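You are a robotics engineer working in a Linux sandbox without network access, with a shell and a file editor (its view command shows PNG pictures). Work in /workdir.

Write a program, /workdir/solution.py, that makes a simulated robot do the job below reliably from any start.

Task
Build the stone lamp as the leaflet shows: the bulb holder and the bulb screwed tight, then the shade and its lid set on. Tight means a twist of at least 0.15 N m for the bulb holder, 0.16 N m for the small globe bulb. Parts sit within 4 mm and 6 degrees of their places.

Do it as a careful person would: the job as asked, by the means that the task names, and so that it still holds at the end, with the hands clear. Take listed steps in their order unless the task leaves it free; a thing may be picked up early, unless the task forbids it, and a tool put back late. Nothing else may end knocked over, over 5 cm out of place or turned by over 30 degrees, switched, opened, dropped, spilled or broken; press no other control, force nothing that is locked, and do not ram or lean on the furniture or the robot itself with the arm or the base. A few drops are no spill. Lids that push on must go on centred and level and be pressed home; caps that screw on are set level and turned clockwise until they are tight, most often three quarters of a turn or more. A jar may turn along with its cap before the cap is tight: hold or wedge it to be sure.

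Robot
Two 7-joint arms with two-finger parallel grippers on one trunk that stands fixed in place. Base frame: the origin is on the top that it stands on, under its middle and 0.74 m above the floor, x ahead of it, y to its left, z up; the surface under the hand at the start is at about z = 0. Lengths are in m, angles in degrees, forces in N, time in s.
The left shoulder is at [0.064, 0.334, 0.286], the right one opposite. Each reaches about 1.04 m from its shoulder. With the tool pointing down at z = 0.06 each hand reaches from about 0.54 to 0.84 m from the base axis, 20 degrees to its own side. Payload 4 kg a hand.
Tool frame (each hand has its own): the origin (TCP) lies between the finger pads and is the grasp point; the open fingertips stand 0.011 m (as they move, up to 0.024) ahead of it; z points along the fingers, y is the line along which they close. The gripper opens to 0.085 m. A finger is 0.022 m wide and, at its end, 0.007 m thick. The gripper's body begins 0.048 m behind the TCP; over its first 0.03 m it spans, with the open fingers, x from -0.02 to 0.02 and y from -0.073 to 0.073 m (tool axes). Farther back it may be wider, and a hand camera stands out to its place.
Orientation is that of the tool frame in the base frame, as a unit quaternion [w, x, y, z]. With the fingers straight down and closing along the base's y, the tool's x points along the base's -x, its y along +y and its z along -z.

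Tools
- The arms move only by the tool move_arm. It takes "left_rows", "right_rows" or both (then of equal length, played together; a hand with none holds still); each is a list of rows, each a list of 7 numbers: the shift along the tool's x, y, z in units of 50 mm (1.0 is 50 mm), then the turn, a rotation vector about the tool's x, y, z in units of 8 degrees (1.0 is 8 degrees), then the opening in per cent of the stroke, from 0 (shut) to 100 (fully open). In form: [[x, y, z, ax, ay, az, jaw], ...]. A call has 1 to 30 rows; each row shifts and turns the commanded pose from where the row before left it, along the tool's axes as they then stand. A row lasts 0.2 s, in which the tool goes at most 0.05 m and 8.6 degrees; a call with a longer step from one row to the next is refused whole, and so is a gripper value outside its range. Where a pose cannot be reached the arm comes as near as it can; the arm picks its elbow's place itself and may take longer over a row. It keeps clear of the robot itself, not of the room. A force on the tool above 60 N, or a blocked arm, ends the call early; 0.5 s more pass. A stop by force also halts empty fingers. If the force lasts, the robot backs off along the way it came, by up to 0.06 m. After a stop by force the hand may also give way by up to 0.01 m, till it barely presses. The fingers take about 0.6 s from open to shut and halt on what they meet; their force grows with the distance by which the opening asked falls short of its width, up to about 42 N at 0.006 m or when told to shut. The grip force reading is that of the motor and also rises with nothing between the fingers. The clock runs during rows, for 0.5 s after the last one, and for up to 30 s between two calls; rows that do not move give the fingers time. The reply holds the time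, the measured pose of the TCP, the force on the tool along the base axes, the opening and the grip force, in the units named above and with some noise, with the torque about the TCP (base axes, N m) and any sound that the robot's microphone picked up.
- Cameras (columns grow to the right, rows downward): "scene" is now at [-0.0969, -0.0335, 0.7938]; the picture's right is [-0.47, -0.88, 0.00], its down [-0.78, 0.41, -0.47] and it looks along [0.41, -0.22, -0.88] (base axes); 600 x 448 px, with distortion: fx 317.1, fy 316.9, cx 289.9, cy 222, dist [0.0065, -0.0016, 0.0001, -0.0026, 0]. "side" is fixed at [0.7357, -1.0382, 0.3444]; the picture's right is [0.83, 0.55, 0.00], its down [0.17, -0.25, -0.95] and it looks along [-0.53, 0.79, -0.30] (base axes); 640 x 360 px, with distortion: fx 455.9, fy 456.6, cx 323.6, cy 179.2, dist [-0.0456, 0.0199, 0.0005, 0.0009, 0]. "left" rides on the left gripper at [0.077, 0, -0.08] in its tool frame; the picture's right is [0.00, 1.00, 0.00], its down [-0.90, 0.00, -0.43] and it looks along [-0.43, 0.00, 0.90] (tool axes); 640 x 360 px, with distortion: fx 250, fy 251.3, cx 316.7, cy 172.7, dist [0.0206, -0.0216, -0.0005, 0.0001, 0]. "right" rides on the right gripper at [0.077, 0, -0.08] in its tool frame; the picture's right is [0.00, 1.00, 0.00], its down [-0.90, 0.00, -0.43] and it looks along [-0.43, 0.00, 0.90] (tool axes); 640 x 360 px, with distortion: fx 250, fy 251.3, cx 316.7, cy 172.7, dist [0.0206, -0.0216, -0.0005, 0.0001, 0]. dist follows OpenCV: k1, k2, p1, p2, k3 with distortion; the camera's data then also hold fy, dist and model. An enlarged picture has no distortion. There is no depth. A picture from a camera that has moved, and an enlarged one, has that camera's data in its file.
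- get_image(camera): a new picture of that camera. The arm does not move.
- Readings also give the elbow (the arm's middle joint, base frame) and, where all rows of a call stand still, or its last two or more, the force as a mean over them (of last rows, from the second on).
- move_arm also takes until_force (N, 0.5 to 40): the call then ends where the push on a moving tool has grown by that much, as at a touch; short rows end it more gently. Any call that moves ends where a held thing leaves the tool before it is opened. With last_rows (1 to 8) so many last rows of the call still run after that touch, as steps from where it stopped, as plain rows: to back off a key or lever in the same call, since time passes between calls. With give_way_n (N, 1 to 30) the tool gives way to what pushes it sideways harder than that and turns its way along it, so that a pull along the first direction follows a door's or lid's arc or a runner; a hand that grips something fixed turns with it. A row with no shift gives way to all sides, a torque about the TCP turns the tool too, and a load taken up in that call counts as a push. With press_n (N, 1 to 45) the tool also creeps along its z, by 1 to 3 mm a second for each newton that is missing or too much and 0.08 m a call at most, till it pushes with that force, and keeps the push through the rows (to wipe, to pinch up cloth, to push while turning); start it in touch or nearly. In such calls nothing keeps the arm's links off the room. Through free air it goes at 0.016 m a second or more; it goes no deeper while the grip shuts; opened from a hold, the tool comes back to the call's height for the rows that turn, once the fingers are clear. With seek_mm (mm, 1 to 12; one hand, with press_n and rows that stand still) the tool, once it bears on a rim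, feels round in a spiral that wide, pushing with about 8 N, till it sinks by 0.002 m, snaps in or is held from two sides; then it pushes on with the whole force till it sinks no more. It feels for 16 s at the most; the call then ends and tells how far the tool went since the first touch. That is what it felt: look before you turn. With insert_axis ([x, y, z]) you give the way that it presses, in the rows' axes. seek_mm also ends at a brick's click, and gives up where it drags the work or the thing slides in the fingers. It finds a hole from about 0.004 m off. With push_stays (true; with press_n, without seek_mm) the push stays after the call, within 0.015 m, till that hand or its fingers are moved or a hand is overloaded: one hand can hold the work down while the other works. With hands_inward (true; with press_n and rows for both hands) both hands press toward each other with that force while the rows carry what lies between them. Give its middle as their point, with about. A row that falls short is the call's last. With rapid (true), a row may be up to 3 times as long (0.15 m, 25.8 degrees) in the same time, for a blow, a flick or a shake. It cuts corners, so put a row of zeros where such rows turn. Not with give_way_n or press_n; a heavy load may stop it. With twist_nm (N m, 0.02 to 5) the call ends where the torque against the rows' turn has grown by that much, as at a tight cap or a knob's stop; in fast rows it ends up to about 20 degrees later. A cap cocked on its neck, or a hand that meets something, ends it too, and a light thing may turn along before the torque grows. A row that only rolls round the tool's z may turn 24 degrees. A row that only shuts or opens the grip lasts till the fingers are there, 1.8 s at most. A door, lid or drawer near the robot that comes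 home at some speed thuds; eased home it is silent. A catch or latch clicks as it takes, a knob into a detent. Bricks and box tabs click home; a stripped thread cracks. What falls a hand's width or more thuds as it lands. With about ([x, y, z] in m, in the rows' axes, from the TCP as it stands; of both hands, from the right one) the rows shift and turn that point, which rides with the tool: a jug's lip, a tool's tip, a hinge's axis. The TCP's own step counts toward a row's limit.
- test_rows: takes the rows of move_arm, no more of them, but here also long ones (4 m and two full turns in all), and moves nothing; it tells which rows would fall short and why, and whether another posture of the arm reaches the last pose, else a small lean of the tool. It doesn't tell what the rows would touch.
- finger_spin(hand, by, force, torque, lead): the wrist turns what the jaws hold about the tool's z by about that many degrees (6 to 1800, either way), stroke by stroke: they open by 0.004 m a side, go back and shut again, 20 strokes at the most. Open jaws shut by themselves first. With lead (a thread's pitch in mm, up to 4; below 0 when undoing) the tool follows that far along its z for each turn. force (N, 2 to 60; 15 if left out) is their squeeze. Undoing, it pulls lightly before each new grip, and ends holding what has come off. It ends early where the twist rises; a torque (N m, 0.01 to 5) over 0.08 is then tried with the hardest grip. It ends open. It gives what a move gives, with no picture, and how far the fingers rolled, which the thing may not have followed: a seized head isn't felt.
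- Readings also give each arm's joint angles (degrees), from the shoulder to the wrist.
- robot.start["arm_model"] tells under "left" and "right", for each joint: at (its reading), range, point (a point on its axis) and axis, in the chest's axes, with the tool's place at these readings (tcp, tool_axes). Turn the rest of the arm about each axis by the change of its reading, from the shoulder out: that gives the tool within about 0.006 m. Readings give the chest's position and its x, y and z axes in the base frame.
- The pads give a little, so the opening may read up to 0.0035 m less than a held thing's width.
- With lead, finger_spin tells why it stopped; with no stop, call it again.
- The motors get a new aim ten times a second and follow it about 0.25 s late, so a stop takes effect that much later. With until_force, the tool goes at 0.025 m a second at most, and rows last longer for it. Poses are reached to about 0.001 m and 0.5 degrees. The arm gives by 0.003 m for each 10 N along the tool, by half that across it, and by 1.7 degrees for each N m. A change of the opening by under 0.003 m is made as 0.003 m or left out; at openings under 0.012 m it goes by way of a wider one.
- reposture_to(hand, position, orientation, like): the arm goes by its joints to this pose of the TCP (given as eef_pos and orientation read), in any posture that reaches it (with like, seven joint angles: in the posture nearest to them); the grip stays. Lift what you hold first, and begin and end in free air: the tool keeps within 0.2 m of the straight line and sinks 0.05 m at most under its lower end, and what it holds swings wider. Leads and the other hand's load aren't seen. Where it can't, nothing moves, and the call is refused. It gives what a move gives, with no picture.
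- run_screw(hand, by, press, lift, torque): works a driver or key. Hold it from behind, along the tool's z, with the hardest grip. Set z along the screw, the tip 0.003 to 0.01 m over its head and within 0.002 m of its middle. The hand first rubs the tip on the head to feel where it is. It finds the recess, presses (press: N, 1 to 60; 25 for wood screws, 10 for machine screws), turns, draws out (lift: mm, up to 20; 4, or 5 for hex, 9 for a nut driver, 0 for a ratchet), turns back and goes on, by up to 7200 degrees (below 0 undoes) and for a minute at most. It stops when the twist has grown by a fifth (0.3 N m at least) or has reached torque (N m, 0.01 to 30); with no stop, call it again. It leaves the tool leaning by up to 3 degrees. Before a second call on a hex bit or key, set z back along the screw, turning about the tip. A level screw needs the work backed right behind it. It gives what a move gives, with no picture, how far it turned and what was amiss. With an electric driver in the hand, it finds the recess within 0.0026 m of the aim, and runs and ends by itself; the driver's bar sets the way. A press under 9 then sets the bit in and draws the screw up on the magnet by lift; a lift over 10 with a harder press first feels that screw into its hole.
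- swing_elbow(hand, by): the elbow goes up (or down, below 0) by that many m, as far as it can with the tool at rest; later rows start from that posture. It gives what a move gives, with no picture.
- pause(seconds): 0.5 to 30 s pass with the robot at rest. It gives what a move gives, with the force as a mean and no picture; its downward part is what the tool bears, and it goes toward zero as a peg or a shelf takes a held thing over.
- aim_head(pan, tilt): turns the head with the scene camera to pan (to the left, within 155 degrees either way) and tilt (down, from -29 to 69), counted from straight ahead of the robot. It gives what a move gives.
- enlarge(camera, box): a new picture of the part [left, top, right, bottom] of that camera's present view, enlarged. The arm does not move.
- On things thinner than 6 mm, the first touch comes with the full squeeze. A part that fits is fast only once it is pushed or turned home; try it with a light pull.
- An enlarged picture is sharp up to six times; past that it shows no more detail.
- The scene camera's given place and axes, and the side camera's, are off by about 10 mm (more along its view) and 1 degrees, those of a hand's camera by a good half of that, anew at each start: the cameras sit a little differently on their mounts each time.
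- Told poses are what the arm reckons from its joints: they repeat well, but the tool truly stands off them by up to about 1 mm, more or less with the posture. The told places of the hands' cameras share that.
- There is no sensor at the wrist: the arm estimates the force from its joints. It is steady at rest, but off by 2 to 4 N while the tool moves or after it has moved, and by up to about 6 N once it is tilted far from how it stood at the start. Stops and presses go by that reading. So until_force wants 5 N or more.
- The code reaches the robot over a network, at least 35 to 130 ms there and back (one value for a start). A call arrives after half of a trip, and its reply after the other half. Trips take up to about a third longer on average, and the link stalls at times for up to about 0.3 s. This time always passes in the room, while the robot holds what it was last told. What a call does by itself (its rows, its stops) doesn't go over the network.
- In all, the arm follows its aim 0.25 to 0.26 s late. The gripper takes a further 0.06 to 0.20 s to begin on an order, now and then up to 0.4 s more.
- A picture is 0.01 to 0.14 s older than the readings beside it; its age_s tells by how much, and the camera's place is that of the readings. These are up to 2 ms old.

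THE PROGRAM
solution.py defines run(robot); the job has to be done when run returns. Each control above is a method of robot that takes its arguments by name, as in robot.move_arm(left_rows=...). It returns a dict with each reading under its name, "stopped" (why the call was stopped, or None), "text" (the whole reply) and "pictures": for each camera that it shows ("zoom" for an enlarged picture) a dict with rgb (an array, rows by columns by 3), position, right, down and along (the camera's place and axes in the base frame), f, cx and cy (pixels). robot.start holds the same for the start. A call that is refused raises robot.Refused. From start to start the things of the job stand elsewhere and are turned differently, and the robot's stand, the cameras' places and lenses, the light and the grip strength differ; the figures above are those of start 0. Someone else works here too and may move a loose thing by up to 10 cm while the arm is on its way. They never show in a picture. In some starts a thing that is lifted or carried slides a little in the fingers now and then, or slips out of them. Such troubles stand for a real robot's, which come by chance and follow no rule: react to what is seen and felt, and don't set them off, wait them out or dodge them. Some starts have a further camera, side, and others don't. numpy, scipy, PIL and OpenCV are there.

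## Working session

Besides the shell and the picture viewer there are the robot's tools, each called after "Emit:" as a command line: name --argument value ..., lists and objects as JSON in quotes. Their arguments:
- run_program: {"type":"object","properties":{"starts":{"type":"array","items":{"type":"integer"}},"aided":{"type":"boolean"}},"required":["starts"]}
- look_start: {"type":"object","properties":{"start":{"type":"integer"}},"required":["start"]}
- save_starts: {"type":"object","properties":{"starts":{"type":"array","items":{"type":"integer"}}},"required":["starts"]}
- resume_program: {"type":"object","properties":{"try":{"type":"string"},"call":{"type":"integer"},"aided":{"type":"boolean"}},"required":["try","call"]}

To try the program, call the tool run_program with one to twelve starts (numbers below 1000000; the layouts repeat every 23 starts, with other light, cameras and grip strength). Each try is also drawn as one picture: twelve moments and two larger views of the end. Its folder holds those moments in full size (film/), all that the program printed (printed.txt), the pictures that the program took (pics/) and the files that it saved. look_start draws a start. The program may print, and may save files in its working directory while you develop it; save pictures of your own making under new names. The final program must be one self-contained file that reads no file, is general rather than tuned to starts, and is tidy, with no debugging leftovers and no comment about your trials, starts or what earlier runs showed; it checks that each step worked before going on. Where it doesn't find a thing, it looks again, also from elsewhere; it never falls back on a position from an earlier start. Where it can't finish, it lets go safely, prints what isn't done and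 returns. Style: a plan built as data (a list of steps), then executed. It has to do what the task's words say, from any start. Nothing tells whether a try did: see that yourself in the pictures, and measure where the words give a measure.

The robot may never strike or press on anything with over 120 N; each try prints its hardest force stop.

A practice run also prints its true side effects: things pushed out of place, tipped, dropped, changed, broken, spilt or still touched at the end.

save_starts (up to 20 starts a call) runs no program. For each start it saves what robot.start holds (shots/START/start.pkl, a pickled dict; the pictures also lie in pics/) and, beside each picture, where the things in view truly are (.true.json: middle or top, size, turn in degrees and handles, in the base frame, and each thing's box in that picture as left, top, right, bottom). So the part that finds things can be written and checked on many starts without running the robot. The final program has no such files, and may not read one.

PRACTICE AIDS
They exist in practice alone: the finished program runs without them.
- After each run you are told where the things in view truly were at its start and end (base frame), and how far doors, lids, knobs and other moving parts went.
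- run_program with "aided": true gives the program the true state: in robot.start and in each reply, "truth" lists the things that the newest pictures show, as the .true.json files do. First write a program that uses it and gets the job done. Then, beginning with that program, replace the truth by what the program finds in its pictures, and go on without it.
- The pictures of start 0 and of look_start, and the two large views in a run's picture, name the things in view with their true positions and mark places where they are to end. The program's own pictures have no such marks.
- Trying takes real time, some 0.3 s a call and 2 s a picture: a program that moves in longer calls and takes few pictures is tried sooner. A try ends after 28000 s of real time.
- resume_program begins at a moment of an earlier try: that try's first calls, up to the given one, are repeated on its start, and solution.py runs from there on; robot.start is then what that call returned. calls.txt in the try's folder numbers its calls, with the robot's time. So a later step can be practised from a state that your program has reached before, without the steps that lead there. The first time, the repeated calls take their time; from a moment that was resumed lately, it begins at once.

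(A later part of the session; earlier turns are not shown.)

```bash
cd /workdir; cat src/a_geometry.py src/b_shapes.py src/c_vision.py
```

```text
"""Builds the stone lamp: stones and spacers onto the rod, then holder, bulb, shade and lid.

All lengths are in metres and all angles in degrees, except in the profiles (millimetres).
"""
from contextlib import suppress
from dataclasses import dataclass, field
from functools import lru_cache
from itertools import islice, product, takewhile

import cv2
import numpy as np
from scipy.spatial.transform import Rotation

UP = np.array([0.0, 0.0, 1.0])


class Trouble(Exception):
    """A step did not work out; the message says what was seen or felt."""


class Lost(Trouble):
    """A part is not to be found anywhere."""


# ----------------------------------------------------------------------------- geometry

def unit(v):
    return v / (np.linalg.norm(v, axis=-1, keepdims=True) + 1e-12)


def turn(vector):
    return Rotation.from_rotvec(vector).as_matrix()


def rot_z(degrees):
    c, s = np.cos(np.radians(degrees)), np.sin(np.radians(degrees))
    return np.array([[c, -s, 0], [s, c, 0], [0, 0, 1]])


def rot_y(degrees):
    c, s = np.cos(np.radians(degrees)), np.sin(np.radians(degrees))
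    return np.array([[c, 0, s], [0, 1, 0], [-s, 0, c]])


def angle_between(a, b):
    return float(np.degrees(np.arccos(np.clip(unit(a) @ unit(b), -1, 1))))


def heading_of(v):
    return float(np.degrees(np.arctan2(v[1], v[0])))


def upright_on(axis):
    """The smallest rotation that takes the vertical to this axis."""
    hinge = np.cross(UP, axis)
    if np.linalg.norm(hinge) < 1e-9:
        return np.eye(3) if axis[2] > 0 else rot_y(180)
    return turn(unit(hinge) * np.radians(angle_between(UP, axis)))


def direction(heading, lean):
    """The unit vector that leans from the vertical toward a compass heading."""
    return rot_z(heading) @ rot_y(lean) @ UP


def downward(heading, lean=0.0):
    """Tool orientation: fingers down, camera toward the heading; a lean lifts the camera."""
    return rot_z(heading) @ np.diag([1.0, -1.0, -1.0]) @ rot_y(lean)


@dataclass
class Pose:
    p: np.ndarray
    R: np.ndarray = field(default_factory=lambda: np.eye(3))

    def __matmul__(self, other):
        return Pose(self.p + self.R @ other.p, self.R @ other.R)

    @property
    def axis(self):
        return self.R[:, 2]

    @property
    def tilt(self):
        return angle_between(self.axis, UP)

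    def inverse(self):
        return Pose(-self.R.T @ self.p, self.R.T)

    def outward(self, points):
        return points @ self.R.T + self.p

    def inward(self, points):
        return (points - self.p) @ self.R

    def shifted(self, shift):
        return Pose(self.p + shift, self.R)

    def raised(self, height):
        return self.shifted(height * UP)

    def toward(self, other, share):
        swing = Rotation.from_matrix(self.R.T @ other.R).as_rotvec()
        return Pose(self.p + share * (other.p - self.p), self.R @ turn(share * swing))

    def gap(self, other):
        """Distance and angle to another pose."""
        swing = Rotation.from_matrix(self.R.T @ other.R).magnitude()
        return float(np.linalg.norm(other.p - self.p)), float(np.degrees(swing))


def box_distance(points, middle, half):
    """Signed distance of points from boxes that lie along the axes."""
    q = np.abs(points - middle) - half
    return np.linalg.norm(np.maximum(q, 0), axis=-1) + np.minimum(q.max(axis=-1), 0)


# ----------------------------------------------------------------------------- the parts

class Shape:
    """A turned part. The profile lists (radius, height) counter-clockwise from the underside;
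    a third entry marks a corner that shows as a line even where it is no outline. The band
    (radius, from, to) is where the pads take it, or the rim if it lies head down. Lying is its
    tilt once it has fallen over, and its paint is to be seen on at least the share fill of it."""

    CELL, BORDER = 0.0001, 0.01

    def __init__(self, paint, profile, band=(0, 0, 0), lying=(), rim=(), flips=False, fill=0.7):
        self.paint, self.lying, self.flips, self.fill = paint, lying, flips, fill
        self.band, self.rim = (tuple(length / 1000 for length in lengths) for lengths in (band, rim))
        self.corners = np.array([c[:2] for c in profile], float) / 1000
        self.sharp = np.array([len(c) > 2 for c in profile])
        self.radius, self.height = self.corners.max(axis=0)
        self.size = float(np.hypot(2 * self.radius, self.height))
        self.sides = np.roll(self.corners, -1, axis=0) - self.corners
        self.normals = unit(self.sides[:, ::-1] * [1, -1])
        self.extent = np.array([self.radius + self.BORDER, self.height + 2 * self.BORDER])
        solid = np.zeros((self.extent[::-1] / self.CELL + 2).astype(int), np.uint8)
        cv2.fillPoly(solid, [np.round((self.corners + [0, self.BORDER]) / self.CELL).astype(np.int32)], 1)
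        outside, inside = (cv2.distanceTransform(m, cv2.DIST_L2, 5) for m in (1 - solid, solid))
        self.section = (outside - inside) * self.CELL
        self.skin = self._skin()

    def _skin(self, spacing=0.005):
        rings = []
        for corner, side in zip(self.corners, self.sides):
            for share in np.arange(0, 1, spacing / max(np.linalg.norm(side), spacing)):
                r, z = corner + share * side
                a = np.linspace(0, 2 * np.pi, max(1, int(2.4 * np.pi * r / spacing)), endpoint=False)
                rings.append(np.column_stack([r * np.cos(a), r * np.sin(a), z + 0 * a]))
        return np.vstack(rings)

    def middle(self, pose):
        return pose.p + pose.axis * self.height / 2

    def lowest(self, pose):
        upness = pose.axis[2]
        return pose.p[2] + np.min(self.corners @ [-np.sqrt(max(0, 1 - upness ** 2)), upness])

    def highest(self, pose):
        return pose.outward(self.skin)[:, 2].max()

    def flipped(self, pose):
        return pose @ Pose(self.height * UP, rot_y(180))

    def distance(self, points):
        """Signed distance of points (in the part's frame) from the part."""
        r, z = np.hypot(points[..., 0], points[..., 1]), points[..., 2] + self.BORDER
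        near_r, near_z = np.minimum(r, self.extent[0]), np.clip(z, 0, self.extent[1])
        within = self.section[(near_z / self.CELL + 0.5).astype(int), (near_r / self.CELL + 0.5).astype(int)]
        return within + np.hypot(r - near_r, z - near_z)

    def blocks(self, points, rays, length=None):
        """Whether rays from these points run through the part (its own frame)."""
        steps = np.concatenate([np.arange(0.0006, 0.005, 0.0007), np.arange(0.005, length or self.size, 0.0018)])
        return (self.distance(points[:, None] + steps[:, None] * rays[:, None]) < -0.00025).any(axis=1)

    def lines(self, eye, spacing):
        """Points of the lines seen from the eye, the direction across each line, and which of
        the points lie on the outline against the background (all in the part's frame)."""
        far, facing = np.hypot(eye[0], eye[1]) + 1e-9, np.arctan2(eye[1], eye[0])
        radii = self.corners[:, 0]
        counts = np.where(radii > 0, np.maximum(12, 2 * np.pi * radii / spacing), 0).astype(int)
        ring = np.repeat(np.arange(len(counts)), counts)
        around = np.concatenate([(np.arange(n) + 0.5) * 2 * np.pi / n for n in counts if n])
        sight = np.column_stack([far * np.cos(around), np.full(len(ring), eye[2])]) - self.corners[ring]
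        after, before = self.normals[ring], self.normals[ring - 1]
        shows_after, shows_before = (sight * after).sum(1) > 0, (sight * before).sum(1) > 0
        bulges = before[:, 0] * after[:, 1] > before[:, 1] * after[:, 0]
        rim = (shows_after != shows_before) & bulges
        keep = rim | (shows_after & shows_before & self.sharp[ring])
        spots, angles, rims = [self.corners[ring][keep]], [around[keep]], [rim[keep]]
        normals, slopes = [(after + before)[keep]], [np.zeros((keep.sum(), 2))]
        for corner, side, normal in zip(self.corners, self.sides, self.normals):
            n = int(np.linalg.norm(side) / spacing)
            cosine = (corner @ normal - normal[1] * eye[2]) / (normal[0] * far + 1e-12)
            if n and normal[0] > 0 and corner[0] > 0 and abs(cosine) < 1:
                spots.append(np.tile(corner + np.outer((np.arange(n) + 0.5) / n, side), (2, 1)))
                angles.append(np.repeat([np.arccos(cosine), -np.arccos(cosine)], n))
                rims.append(np.ones(2 * n, bool))
                normals.append(np.tile(normal, (2 * n, 1)))
                slopes.append(np.tile(side, (2 * n, 1)))
        a, rim, slopes = np.concatenate(angles) + facing, np.concatenate(rims), np.vstack(slopes)

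        def spun(rz):
            return np.column_stack([rz[:, 0] * np.cos(a), rz[:, 0] * np.sin(a), rz[:, 1]])

        points = spun(np.vstack(spots))
        along = np.where(slopes.any(axis=1)[:, None], spun(slopes), np.column_stack([-np.sin(a), np.cos(a), 0 * a]))
        rays = unit(eye - points)
        across = unit(np.cross(rays, along))
        across *= np.where((across * spun(np.vstack(normals))).sum(1) < 0, -1, 1)[:, None]
        seen = ~self.blocks(points, rays)
        points, across, rays, rim = points[seen], across[seen], rays[seen], rim[seen]
        return points, across, rim & ~self.blocks(points + 0.0006 * across, -rays)


def ring(paint, radius, height, round_off, bore, chamfer):
    """A ring with rounded outer edges and a chamfered bore."""
    a = np.radians([0, 30, 60, 90])
    low = [(radius - round_off * (1 - np.sin(t)), round_off * (1 - np.cos(t))) for t in a]
    high = [(r, height - z) for r, z in low[::-1]]
    inner = [(bore + chamfer, height, 1), (bore, height - chamfer, 1), (bore, chamfer, 1), (bore + chamfer, 0, 1)]
    return Shape(paint, low + high + inner, (radius, 0.7 * round_off, height - 0.7 * round_off), (90,), flips=True)


STONES = {"green": 28.85, "red": 26.85, "blue": 24.85, "yellow": 22.85, "purple": 20.85, "white": 19.05}
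SHAPES = {f"{colour} stone": ring(colour, radius, 13, 2.8, 5.4, 0.6) for colour, radius in STONES.items()}
SHAPES.update({
    "spacer": ring("brass", 10.95, 9, 1.1, 5.55, 0.7),
    "holder": Shape("brass", [(5.3, 0, 1), (29.2, 0), (29.2, 3, 1), (24.8, 3), (24.8, 9.2, 1), (23.5, 10.8), (13.4, 11),
                              (13.8, 19), (13.8, 31), (13.4, 35.1), (12.4, 36.2, 1), (7, 36.2, 1), (6.0, 35.1, 1),
                              (6.0, 20)], (13.8, 15, 35), (116, 180), rim=(29.2, 0, 3)),
    "bulb": Shape("white", [(0, 0), (2.5, 0), (5.4, 2.8), (5.4, 15, 1), (12, 19.2, 1), (12.4, 28.4, 1), (16.5, 35.5, 1),
                            (16.5, 47.6, 1), (8.7, 55.9), (0, 57.9)], (16.5, 35.5, 47.6), (75, 95)),
    "shade": Shape("amber", [(25.5, 0, 1), (28.8, 0, 1), (28.8, 5, 1), (28.8, 73, 1), (28.8, 78, 1), (25.5, 78, 1)],
                   (29, 45, 78), (90,), flips=True, fill=0.45),
    "lid": Shape("brass", [(0, 0), (23.4, 0), (25, 1.5, 1), (25, 7), (28.8, 7), (28.8, 8.8), (4, 14), (4, 16.3),
                           (7.8, 18.4), (7.8, 26.2), (6.2, 27.9, 1), (0, 27.9)],
                 (7.9, 18.4, 26.2), (140, 180), rim=(28.8, 6.5, 9.3)),
})
FOOT = Shape("brown", [(0, 0), (63, 0), (64.7, 2), (64.7, 12), (63, 14.6), (55.5, 18), (52, 23, 1), (0, 23)])
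ROD = Shape("brass", [(0, 23), (20, 23), (21, 24.6), (21, 26.2), (19, 27.4), (4.9, 29.5), (4.9, 157.2), (3.9, 160, 1),
                      (0, 160)])


# ----------------------------------------------------------------------------- seeing

def ramp(x, low, high):
    return np.clip((x - low) / (high - low), 0, 1)


def tones(rgb, grey, floor=6.0):
    """Lightness, warmth and goldenness, all counted from the board's grey. Shadows leave the
    last two nearly alone; wood is warm but not golden, brass is both."""
    r, g, b = np.moveaxis(np.log(rgb + floor) - np.log(grey + floor), -1, 0)
    return (r + g + b) / 3, r - b, g - b - 0.62 * (r - b)


def paint_share(paint, light, warm, gold):
    """How well pixels match a paint, from 0 to 1."""
    if paint in ("brass", "yellow"):
        return ramp(gold, 0.05, 0.11) * ramp(warm, 0.25, 0.5)
    if paint == "amber":
        return ramp(warm - 0.4 * light, 1.2, 1.45) * ramp(gold, -0.33, -0.25) * ramp(gold, 0.13, 0.08)
    if paint == "green":
        return ramp(gold, 0.15, 0.3) * ramp(warm, 0.25, 0.0)
    if paint == "red":
        return ramp(gold, -0.2, -0.35) * ramp(warm, 0.35, 0.6) * ramp(light, -1.5, -1.2)
    if paint == "blue":
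        return ramp(warm, -0.25, -0.45) * ramp(gold, -0.22, -0.12)
    if paint == "purple":
        return ramp(gold, -0.12, -0.25) * ramp(warm, 0.2, 0.0)
    if paint == "white":
        pale = ramp(light + 2.5 * np.minimum(warm, 0.35), 0.2, 0.45)
        return pale * ramp(np.abs(gold), 0.1, 0.06) * ramp(warm + 0.35 * np.maximum(light, 0), 0.56, 0.44)
    if paint == "brown":
        return ramp(gold, 0.0, -0.04) * ramp(warm, 0.2, 0.35) * ramp(light, 0.2, -0.1)
    return ramp(warm, 0.45, 0.2) * ramp(np.abs(gold), 0.12, 0.06)


class View:
    """One picture, with the camera's pose, and the tool and jaws that may hide things in it."""

    def __init__(self, picture, grey, mount=None, tool=None, opening=0.0):
        axes = np.column_stack([picture[key] for key in ("right", "down", "along")])
        self.told = Pose(np.array(picture["position"], float), Rotation.from_matrix(axes).as_matrix())
        self.mount = mount or Pose(np.zeros(3))
        self.f, self.centre = picture["f"], np.array([picture["cx"], picture["cy"]])
        self.rgb = cv2.GaussianBlur(np.asarray(picture["rgb"], np.float32), (0, 0), 0.8)
        self.grey, self.tool, self.opening = np.asarray(grey, np.float32), tool, opening
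        self.cache = {}

    @property
    def camera(self):
        return self.told @ self.mount

    def project(self, points):
        q = self.camera.inward(points)
        return self.centre + self.f * q[..., :2] / np.maximum(q[..., 2:], 1e-3)

    def ground(self, pixel, height):
        """The point at this height that a pixel shows."""
        ray = self.camera.R @ np.append((np.asarray(pixel) - self.centre) / self.f, 1)
        return self.camera.p + ray * (height - self.camera.p[2]) / min(ray[2], -1e-3)

    def shows(self, points, margin=0.0015):
        """Which points lie in the picture and are not behind the fingers."""
        uv = self.project(points)
        inside = ((uv > 2) & (uv < np.array(self.rgb.shape[1::-1]) - 3)).all(axis=-1)
        if self.tool is None:
            return inside
        eye = self.tool.inward(self.camera.p)
        rays = self.tool.inward(points) - eye
        rays[np.abs(rays) < 1e-9] = 1e-9
        for middle, half in zip(*finger_boxes(self.opening)):
            ends = (middle - eye - half - margin) / rays, (middle - eye + half + margin) / rays
            enter, leave = np.minimum(*ends).max(axis=-1), np.maximum(*ends).min(axis=-1)
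            inside &= (enter > leave) | (enter > 1.2)
        return inside

    def sample(self, image, points):
        uv = self.project(points).astype(np.float32)
        return cv2.remap(image, uv[..., 0], uv[..., 1], cv2.INTER_LINEAR, borderMode=cv2.BORDER_REPLICATE)

    def paint(self, paint):
        if paint not in self.cache:
            self.cache[paint] = paint_share(paint, *tones(self.rgb, self.grey)).astype(np.float32)
        return self.cache[paint]

    def layers(self, paint, pixels):
        """Tones and the paint's share as one image, smoothed for steps of so many pixels."""
        blur = int(np.log2(max(pixels, 1)) + 0.5)
        if (paint, blur) not in self.cache:
            light, warm, gold = tones(self.rgb, self.grey, 20.0)
            image = np.dstack([0.7 * light, warm, 3.5 * gold, self.paint(paint)]).astype(np.float32)
            self.cache[paint, blur] = cv2.GaussianBlur(image, (0, 0), 0.5 * 2 ** blur) if blur else image
        return self.cache[paint, blur]


def find_edges(view, paint, points, across, outline, reach):
    """For each point of a line, how far across it the picture's edge lies, and how plain it is."""
    pixel = np.median(view.camera.inward(points)[:, 2]) / view.f
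    step = max(pixel * 0.8, reach / 9)
    count = max(3, int(round(reach / step)))
    steps = np.arange(-count - 1, count + 2)
    strip = view.sample(view.layers(paint, step / pixel), points[:, None] + (steps * step)[:, None] * across[:, None])
    change = strip[:, 2:] - strip[:, :-2]
    contrast = np.linalg.norm(change[..., :3], axis=-1)
    plain = contrast / (contrast + 0.1)
    plain[outline] = 0.6 * plain[outline] + 0.5 * np.clip(-2 * change[outline, :, 3], -0.5, 1)
    inner = contrast[:, 1:-1]
    peaks = (inner >= contrast[:, :-2]) & (inner >= contrast[:, 2:])
    merit = peaks * np.maximum(plain[:, 1:-1], 0) * (1 - 0.5 * (steps[2:-2] / count) ** 2)
    rows, best = np.arange(len(points)), merit.argmax(axis=1)
    before, at, after = (contrast[rows, best + k] for k in range(3))
    fine = np.clip(0.5 * (after - before) / np.maximum(2 * at - before - after, 1e-6), -0.5, 0.5)
    return (steps[2:-2][best] + fine) * step, (peaks * np.maximum(plain[:, 1:-1], 0))[rows, best], pixel


def match(shape, pose, view, reach, spacing, hidden=None):
    """Pairs the part's lines with the picture's edges: points, directions, offsets, weights,
    which of the points are outline, and the size of a pixel."""
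    points, across, outline = shape.lines(pose.inward(view.camera.p), spacing)
    points, across = pose.outward(points), across @ pose.R.T
    seen = view.shows(points)
    if hidden is not None:
        seen &= ~hidden(view, points)
    if seen.sum() < 8:
        return np.zeros((0, 3)), np.zeros((0, 3)), np.zeros(0), np.zeros(0), np.zeros(0, bool), 0.001
    points, across, outline = points[seen], across[seen], outline[seen]
    offsets, plain, pixel = find_edges(view, shape.paint, points, across, outline, reach)
    return points, across, offsets, plain * np.where(outline, 1.0, 0.6), outline, pixel


def solve(rows, offsets, weights, reach, firm_rows, firm_offsets):
    """Robust least squares over the edges, together with some firm equations."""
    step = np.zeros(rows.shape[1])
    for width in (0.8, 0.4, 0.25):
        w = weights / (1 + ((offsets - rows @ step) / (width * reach)) ** 2) ** 2
        step = np.linalg.solve(rows.T @ (rows * w[:, None]) + firm_rows.T @ firm_rows,
                               rows.T @ (w * offsets) + firm_rows.T @ firm_offsets)
    return step


COARSE = (0.007, 0.004, 0.0025, 0.0015)
FINE = (0.002, 0.0012, 0.0008, 0.0006, 0.0006)
LEVEL = np.eye(3)[:2]
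CHANCE_EDGE = 0.15


def fit(shape, pose, view, reaches, floor=None, steady=(), hidden=None, gripped=False):
    """Moves the pose till the part's lines lie on the picture's edges. With a floor, the part
    rests on that height. Its axis keeps its angles to the steady directions. A gripped part
    stays midway between the pads."""
    cosines = [(view.tool.R[:, 1], 0.0)] if gripped else [(way, pose.axis @ way) for way in steady]
    for reach in reaches:
        spacing = shape.radius / (5 if reach > 0.002 else 10)
        points, across, offsets, weights, *_ = match(shape, pose, view, reach, spacing, hidden)
        middle, hinges = shape.middle(pose), pose.R[:, :2] / shape.radius
        rows = np.hstack([across, np.cross(points - middle, across) @ hinges])
        firm, wanted = list(np.diag([0.1, 0.1, 0.1, 0.3, 0.3])), [0.0] * 5
        if gripped:
            weight = 4.0 if reach > 0.002 else 0.5
            firm.append([*weight * view.tool.R[:, 1], 0, 0])
            wanted.append(-weight * view.tool.inward(middle)[1])
        for way, cosine in cosines:
            firm.append([0, 0, 0, *np.cross(pose.axis, way) @ hinges])
            wanted.append(cosine - pose.axis @ way)
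        if floor is not None:
            firm.append([0, 0, 30, 0, 0])
            wanted.append(30 * (floor - shape.lowest(pose)))
        step = solve(rows, offsets, weights, reach, np.array(firm), np.array(wanted))
        R = turn(hinges @ step[3:]) @ pose.R
        pose = Pose(middle + step[:3] - R[:, 2] * shape.height / 2, R)
    return pose


def silhouette(shape, pose, view):
    """The pixels that the part covers."""
    a = np.linspace(0, 2 * np.pi, 32, endpoint=False)
    r, z = shape.corners.T[:, :, None]
    rings = view.project(pose.outward(np.stack([r * np.cos(a), r * np.sin(a), z + 0 * a], axis=-1)))
    rings = np.clip(np.round(rings), -5000, 5000).astype(np.int32)
    mask = np.zeros(view.rgb.shape[:2], np.uint8)
    for pair in zip(rings, np.roll(rings, 1, axis=0)):
        cv2.fillConvexPoly(mask, cv2.convexHull(np.vstack(pair)), 1)
    return mask > 0


def agreement(shape, pose, view, hidden=None, reach=0.001):
    """How much of the part's lines lies on edges in the picture, as a share of its outline."""
    _, _, offsets, weights, outline, pixel = match(shape, pose, view, reach, shape.radius / 10, hidden)
    found = weights / (1 + (offsets / (reach / 4 + 0.6 * pixel)) ** 2)
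    return float(np.sum(found - CHANCE_EDGE) / max(outline.sum(), 50))


def polish(shape, pose, view, ways, worth, **terms):
    """Fits anew from a little way off along two directions, since lines may settle on their
    neighbours' edges, and returns the pose that is worth most."""
    best = fit(shape, pose, view, FINE, **terms)
    for stride, reaches in ((0.006, COARSE[1:] + FINE), (0.003, FINE)):
        starts = [pose.shifted(stride * ways @ steps) for steps in product((-1, 0, 1), repeat=2)]
        pose = best = max([best] + [fit(shape, start, view, reaches, **terms) for start in starts], key=worth)
    return best


def fit_in_hand(shape, place, view):
    """Where a gripped part is, which may have slid from its place between the pads."""
    def worth(pose):
        far, swing = place.gap(pose)
        return agreement(shape, pose, view) - 8 * far - 0.002 * swing

    return polish(shape, place, view, view.tool.R[:, ::2], worth, gripped=True)


def resting(shape, view, pixel, axis, floor):
    """The pose with this axis that rests on the floor and shows its middle at the pixel."""
    pose = Pose(np.zeros(3), upright_on(axis))
    rise = shape.middle(pose)[2] - shape.lowest(pose)
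    return pose.shifted(view.ground(pixel, floor + rise) - shape.middle(pose))
```

```bash
cd /workdir; cat src/d_hand.py src/e_room.py src/f_find.py
```

```text
# ----------------------------------------------------------------------------- the hand's shape

STROKE = 0.085
PAD_FLANK = 0.011, (0.0014, 0.0074), (-0.0371, -0.0027)


def fingertip(opening):
    """How far the fingertips stand ahead of the TCP; the fingers swing on 57 mm links."""
    return np.sqrt(0.057 ** 2 - (opening / 2 - 0.006) ** 2) - 0.0327


def as_boxes(spans):
    spans = np.array(spans, float)
    return (spans[:, ::2] + spans[:, 1::2]) / 2, np.abs(spans[:, 1::2] - spans[:, ::2]) / 2


def finger_boxes(opening):
    """Pads, their backs and the knuckles in the tool frame, as middles and half sizes."""
    tip, y = fingertip(opening), opening / 2
    spans = []
    for s in (1, -1):
        spans += [(-0.011, 0.011, s * y, s * (y + 0.007), tip - 0.038, tip),
                  (-0.008, 0.008, s * y, s * (y + 0.014), tip - 0.038, tip - 0.006),
                  (-0.014, 0.014, s * y, s * (y + 0.022), tip - 0.048, tip - 0.034),
                  (-0.019, 0.019, s * (y + 0.001), s * (0.044 + 0.37 * opening), tip - 0.066, tip - 0.042),
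                  (-0.02, 0.02, s * 0.02, s * 0.073, -0.098, tip - 0.06)]
    return as_boxes(spans)


def box_skin(middle, half, spacing):
    ticks = [np.linspace(-1, 1, int(2 * h / spacing) + 2) for h in half]
    grid = np.array(list(product(*ticks)))
    return middle + half * grid[np.abs(grid).max(axis=1) == 1]


def with_radius(points, radius=0.0):
    return np.column_stack([points, np.full(len(points), radius)])


@lru_cache(maxsize=64)
def finger_balls(opening):
    """The fingers as small balls (x, y, z, radius) in the tool frame."""
    pieces = zip(*finger_boxes(opening), [0.0035, 0.006, 0.007, 0.008, 0.012] * 2, [0, 0, 0.001, 0.002, 0.003] * 2)
    return np.vstack([with_radius(box_skin(middle, half, spacing), pad) for middle, half, spacing, pad in pieces])


def body_balls():
    """Palm, cameras and wrist in the same form."""
    boxes = as_boxes([(-0.02, 0.02, -0.03, 0.03, -0.1, -0.048), (-0.055, -0.03, -0.02, 0.02, -0.123, -0.083),
                      (0.065, 0.1, -0.016, 0.016, -0.115, -0.08), (0.04, 0.075, -0.012, 0.012, -0.126, -0.11),
                      (0.04, 0.085, -0.047, 0.047, -0.175, -0.135)])
    neck = [(0, 0, -h, 0.042 if h < 0.17 else 0.051) for h in np.arange(0.125, 0.34, 0.015)]
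    return np.vstack([with_radius(box_skin(*box, 0.008), 0.003) for box in zip(*boxes)] + [neck])


BODY = body_balls()
CAMERA = Pose(np.array([0.077, 0.0, -0.08]), rot_y(-25.5) @ rot_z(90))


# ----------------------------------------------------------------------------- what stands where

BOARD_TOP = 0.012
BOARD_HALF = np.array([0.13, 0.36])
BOARD_TRIM = 0.006
BULB_STAND = np.array([-0.06, -0.315, 0.014]), np.array([0.021, 0.021, 0.014])
BULB_IN_STAND = 0.0155
LEAFLET_HALF, LEAFLET_TOP, LEAFLET_LEAN = 0.21, 0.265, 30
LOOKALIKES = (("spacer", "holder", "lid", "yellow stone"), ("white stone", "bulb"))
ROBOT_POSTS = [([0.06, 0.33, 0.0], [0.06, 0.33, 0.29], 0.05), ([0.06, -0.33, 0.0], [0.06, -0.33, 0.29], 0.05),
               ([0.0, 0.0, 0.0], [0.0, 0.0, 0.1], 0.05), ([0.0, 0.0, 0.1], [-0.06, 0.0, 0.8], 0.04)]


@dataclass(eq=False)
class Part:
    kind: str
    pose: Pose
    score: float = 0.0

    @property
    def shape(self):
        return SHAPES[self.kind]

    @property
    def middle(self):
        return self.shape.middle(self.pose)


def lookalikes(kind):
    return next((group for group in LOOKALIKES if kind in group), (kind,))


def post_distance(points, start, end, radius):
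    start, along = np.asarray(start), np.subtract(end, start)
    share = np.clip((points - start) @ along / (along @ along), 0, 1)
    return np.linalg.norm(points - start - share[..., None] * along, axis=-1) - radius


class Room:
    """The board, the leaflet behind it, the lamp with what is built on it, and the loose parts."""

    def __init__(self):
        self.board = self.leaflet = self.lamp = None
        self.parts, self.built, self.to_build = [], [], []

    def on_lamp(self, height):
        return self.lamp.raised(height)

    def lamp_pieces(self):
        if self.lamp is None:
            return []
        return [(FOOT, self.lamp), (ROD, self.lamp)] + [(SHAPES[kind], self.on_lamp(z)) for kind, z in self.built]

    def lamp_top(self):
        return max(pose.p[2] + shape.height for shape, pose in self.lamp_pieces())

    def build(self, kind, height):
        self.built.append((kind, height))
        self.to_build.remove(kind)

    def loose(self, kind):
        return [part for part in self.parts if part.kind == kind]

    def missing(self, kind):
        return self.to_build.count(kind) - len(self.loose(kind))

    def apart_from(self, kind, point):
        """The loose parts that cannot be older sightings of such a part at this point."""
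        return [part for part in self.parts
                if part.kind not in lookalikes(kind) or part.shape.distance(part.pose.inward(point)) > 0.007]

    def note(self, part):
        """Takes a part just seen into the list, in place of older sightings of it."""
        self.parts = self.apart_from(part.kind, part.middle)
        if self.missing(part.kind) <= 0:
            self.parts.remove(min(self.loose(part.kind), key=lambda old: old.score))
        self.parts.append(part)

    def things(self, but=None):
        return self.lamp_pieces() + [(part.shape, part.pose) for part in self.parts if part is not but]

    def space_round(self, part):
        return self.thing_distance(part.middle[None], self.things(but=part))[0]

    def board_edge(self, point):
        """How far a point lies outside the board, and the heading that leads off the board there."""
        spot = self.board.inward(point)[:2]
        over = np.abs(spot) - BOARD_HALF
        way = np.sign(spot) * (np.clip(over + 0.015, 0, None) if over.min() > -0.015 else over == over.max())
        return float(box_distance(spot, 0, BOARD_HALF)), heading_of(self.board.R[:2, :2] @ way)

    def ground_distance(self, points):
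        if self.board is None:
            return points[..., 2]
        local = self.board.inward(points)
        plate = box_distance(local, 0, np.append(BOARD_HALF + 0.0015, BOARD_TOP))
        return np.minimum(np.minimum(points[..., 2], plate), box_distance(local, *BULB_STAND))

    def fixture_distance(self, points, posts=()):
        """Distance from the leaflet and from the robot's own posts."""
        gaps = [post_distance(points, *post) for post in [*ROBOT_POSTS, *posts]]
        if self.leaflet is not None:
            x, y, z = np.moveaxis(self.leaflet.inward(points), -1, 0)
            lean = np.radians(LEAFLET_LEAN)
            out = np.stack([z * np.sin(lean) - x * np.cos(lean), np.abs(y) - LEAFLET_HALF, z - LEAFLET_TOP])
            gaps.append(np.linalg.norm(np.maximum(out, 0), axis=0) + np.minimum(out.max(axis=0), 0) - 0.002)
        return np.min(gaps, axis=0)

    def thing_distance(self, points, things, within=0.1):
        gaps = np.full(points.shape[:-1], within)
        for shape, pose in things:
            near = ((points - shape.middle(pose)) ** 2).sum(axis=-1) < (shape.size / 2 + within) ** 2
            if near.any():
                gaps[near] = np.minimum(gaps[near], shape.distance(pose.inward(points[near])))
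        return gaps


def hidden_by(things):
    """A test for points that these things hide from a camera."""
    def hidden(view, points):
        result = np.zeros(len(points), bool)
        rays = unit(view.camera.p - points)
        for shape, pose in things:
            to_thing = shape.middle(pose) - points
            ahead = (to_thing * rays).sum(axis=1)
            near = (np.linalg.norm(np.cross(to_thing, rays), axis=1) < shape.size / 2) & (ahead > -shape.size / 2)
            if near.any():
                starts = points[near] + rays[near] * np.maximum(ahead[near] - shape.size / 2, 0)[:, None]
                result[near] |= shape.blocks(pose.inward(starts), rays[near] @ pose.R)
        return result
    return hidden


# ----------------------------------------------------------------------------- telling parts apart

PLAIN_ENOUGH = 0.2
HIGHEST_PERCH = 0.06


def merit(shape, pose, view, hidden=None):
    """How well a part explains a picture: its lines lie on edges and its paint fills it."""
    return agreement(shape, pose, view, hidden) * (0.2 + 0.8 * min(painted(shape, pose, view) / shape.fill, 1))


def painted(shape, pose, view, paint=None):
    """The share of the part's place in the picture that has its own paint, or the given one."""
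    covered = silhouette(shape, pose, view)
    return float(view.paint(paint or shape.paint)[covered].mean()) if covered.sum() > 20 else 0.0


def stances(shape, spot, room, others):
    """The ways in which a part may rest near this spot: its axis and the height under it. It
    stands or lies on the board, the table or another thing, or is propped on one of them."""
    outside, heading = room.board_edge(spot)
    floors = [BOARD_TOP] * (outside < 0.015) + [0.0] * (outside > -0.015)
    props = [(heading, 0.0)] if -0.02 < outside < shape.radius + 0.015 else []
    for other, pose in others:
        aside = (spot - other.middle(pose))[:2]
        if np.linalg.norm(aside) < other.radius + shape.radius + 0.005 and other.highest(pose) < HIGHEST_PERCH:
            props += [(heading_of(aside), floor) for floor in floors]
            floors += [other.highest(pose)] if other.radius > 1.4 * other.height else []
    if shape is SHAPES["bulb"] and np.linalg.norm(room.board.inward(spot)[:2] - BULB_STAND[0][:2]) < 0.04:
        yield UP, BULB_IN_STAND
    for floor in floors:
        yield UP, floor
        for tilt, around in product(shape.lying, range(0, 180 if shape.flips else 360, 30)):
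            if tilt < 180 or around == 0:
                yield direction(around, tilt), floor
    for (heading, floor), tilt in product(props, (15, 30, 45)):
        yield direction(heading, tilt), floor


def likelihood(shape, pose, floor, room, others):
    """How believable it is that a part stays as it is: standing, lying or propped."""
    skin, footing = pose.outward(shape.skin), np.append(shape.middle(pose)[:2], floor)[None]
    skin = skin[skin[:, 2] > floor + 0.0045]
    gap = min(room.thing_distance(skin, others).min(), room.ground_distance(skin).min() if floor == 0 else 1)
    if gap < -0.005 or min(room.ground_distance(footing), room.thing_distance(footing, others)) > 0.004:
        return 0.6
    if pose.tilt < 1:
        return 1.0
    propped = gap < 0.003 and pose.tilt > 10
    return 0.9 if propped or any(abs(pose.tilt - tilt) < 12 for tilt in shape.lying) else 0.7


def onto_paint(shape, pose, view):
    """Slides a part over its floor till it sits on the middle of the paint around it."""
    paint = view.paint(shape.paint)[::4, ::4]
    pixels = 4.0 * np.stack(np.meshgrid(*map(np.arange, paint.shape[::-1])), axis=-1)
    for _ in range(3):
        covered = silhouette(shape, pose, view)[::4, ::4].astype(np.float32)
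        span = 2 * int(0.25 * np.sqrt(covered.sum())) + 1
        found = paint * cv2.dilate(covered, np.ones((span, span)))
        if found.sum() < 5:
            break
        now, then = (view.ground(np.tensordot(m, pixels) / m.sum(), shape.middle(pose)[2]) for m in (covered, found))
        pose = pose.shifted(then - now)
    return pose


def identify(kinds, view, spot, room, others):
    """The part, of these kinds, that best explains the picture around a spot among other things."""
    def rated(kind, pose, floor):
        shape = SHAPES[kind]
        pose = shape.flipped(pose) if shape.flips and pose.tilt > 90 else pose
        return Part(kind, pose, likelihood(shape, pose, floor, room, others) * merit(shape, pose, view, hidden))

    trials, pixel, hidden = [], view.project(spot), hidden_by(others)
    for kind in kinds:
        shape = SHAPES[kind]
        reaches = [shape.size * share for share in (0.2, 0.12, 0.07, 0.04)]
        rough = []
        for axis, floor in stances(shape, spot, room, others):
            terms = {"floor": floor, "steady": LEVEL if axis is UP else (), "hidden": hidden}
            seed = resting(shape, view, pixel, axis, floor)
            centred, steady = onto_paint(shape, seed, view), LEVEL if axis is UP else [UP]
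            for pose in (fit(shape, seed, view, reaches, **terms),
                         fit(shape, centred, view, reaches[1:], floor, steady, hidden)):
                rough.append((axis is not UP, -agreement(shape, pose, view, hidden, 0.002), pose, terms))
        for _, _, pose, terms in sorted(rough, key=lambda trial: trial[:2])[:12]:
            trials.append((rated(kind, fit(shape, pose, view, FINE, **terms), terms["floor"]), terms))
    part, terms = max(trials, key=lambda trial: trial[0].score)
    if part.score > PLAIN_ENOUGH / 2:
        pose = polish(part.shape, part.pose, view, view.camera.R[:, :2],
                      lambda pose: rated(part.kind, pose, terms["floor"]).score, **terms)
        part = rated(part.kind, pose, terms["floor"])
    return part
```

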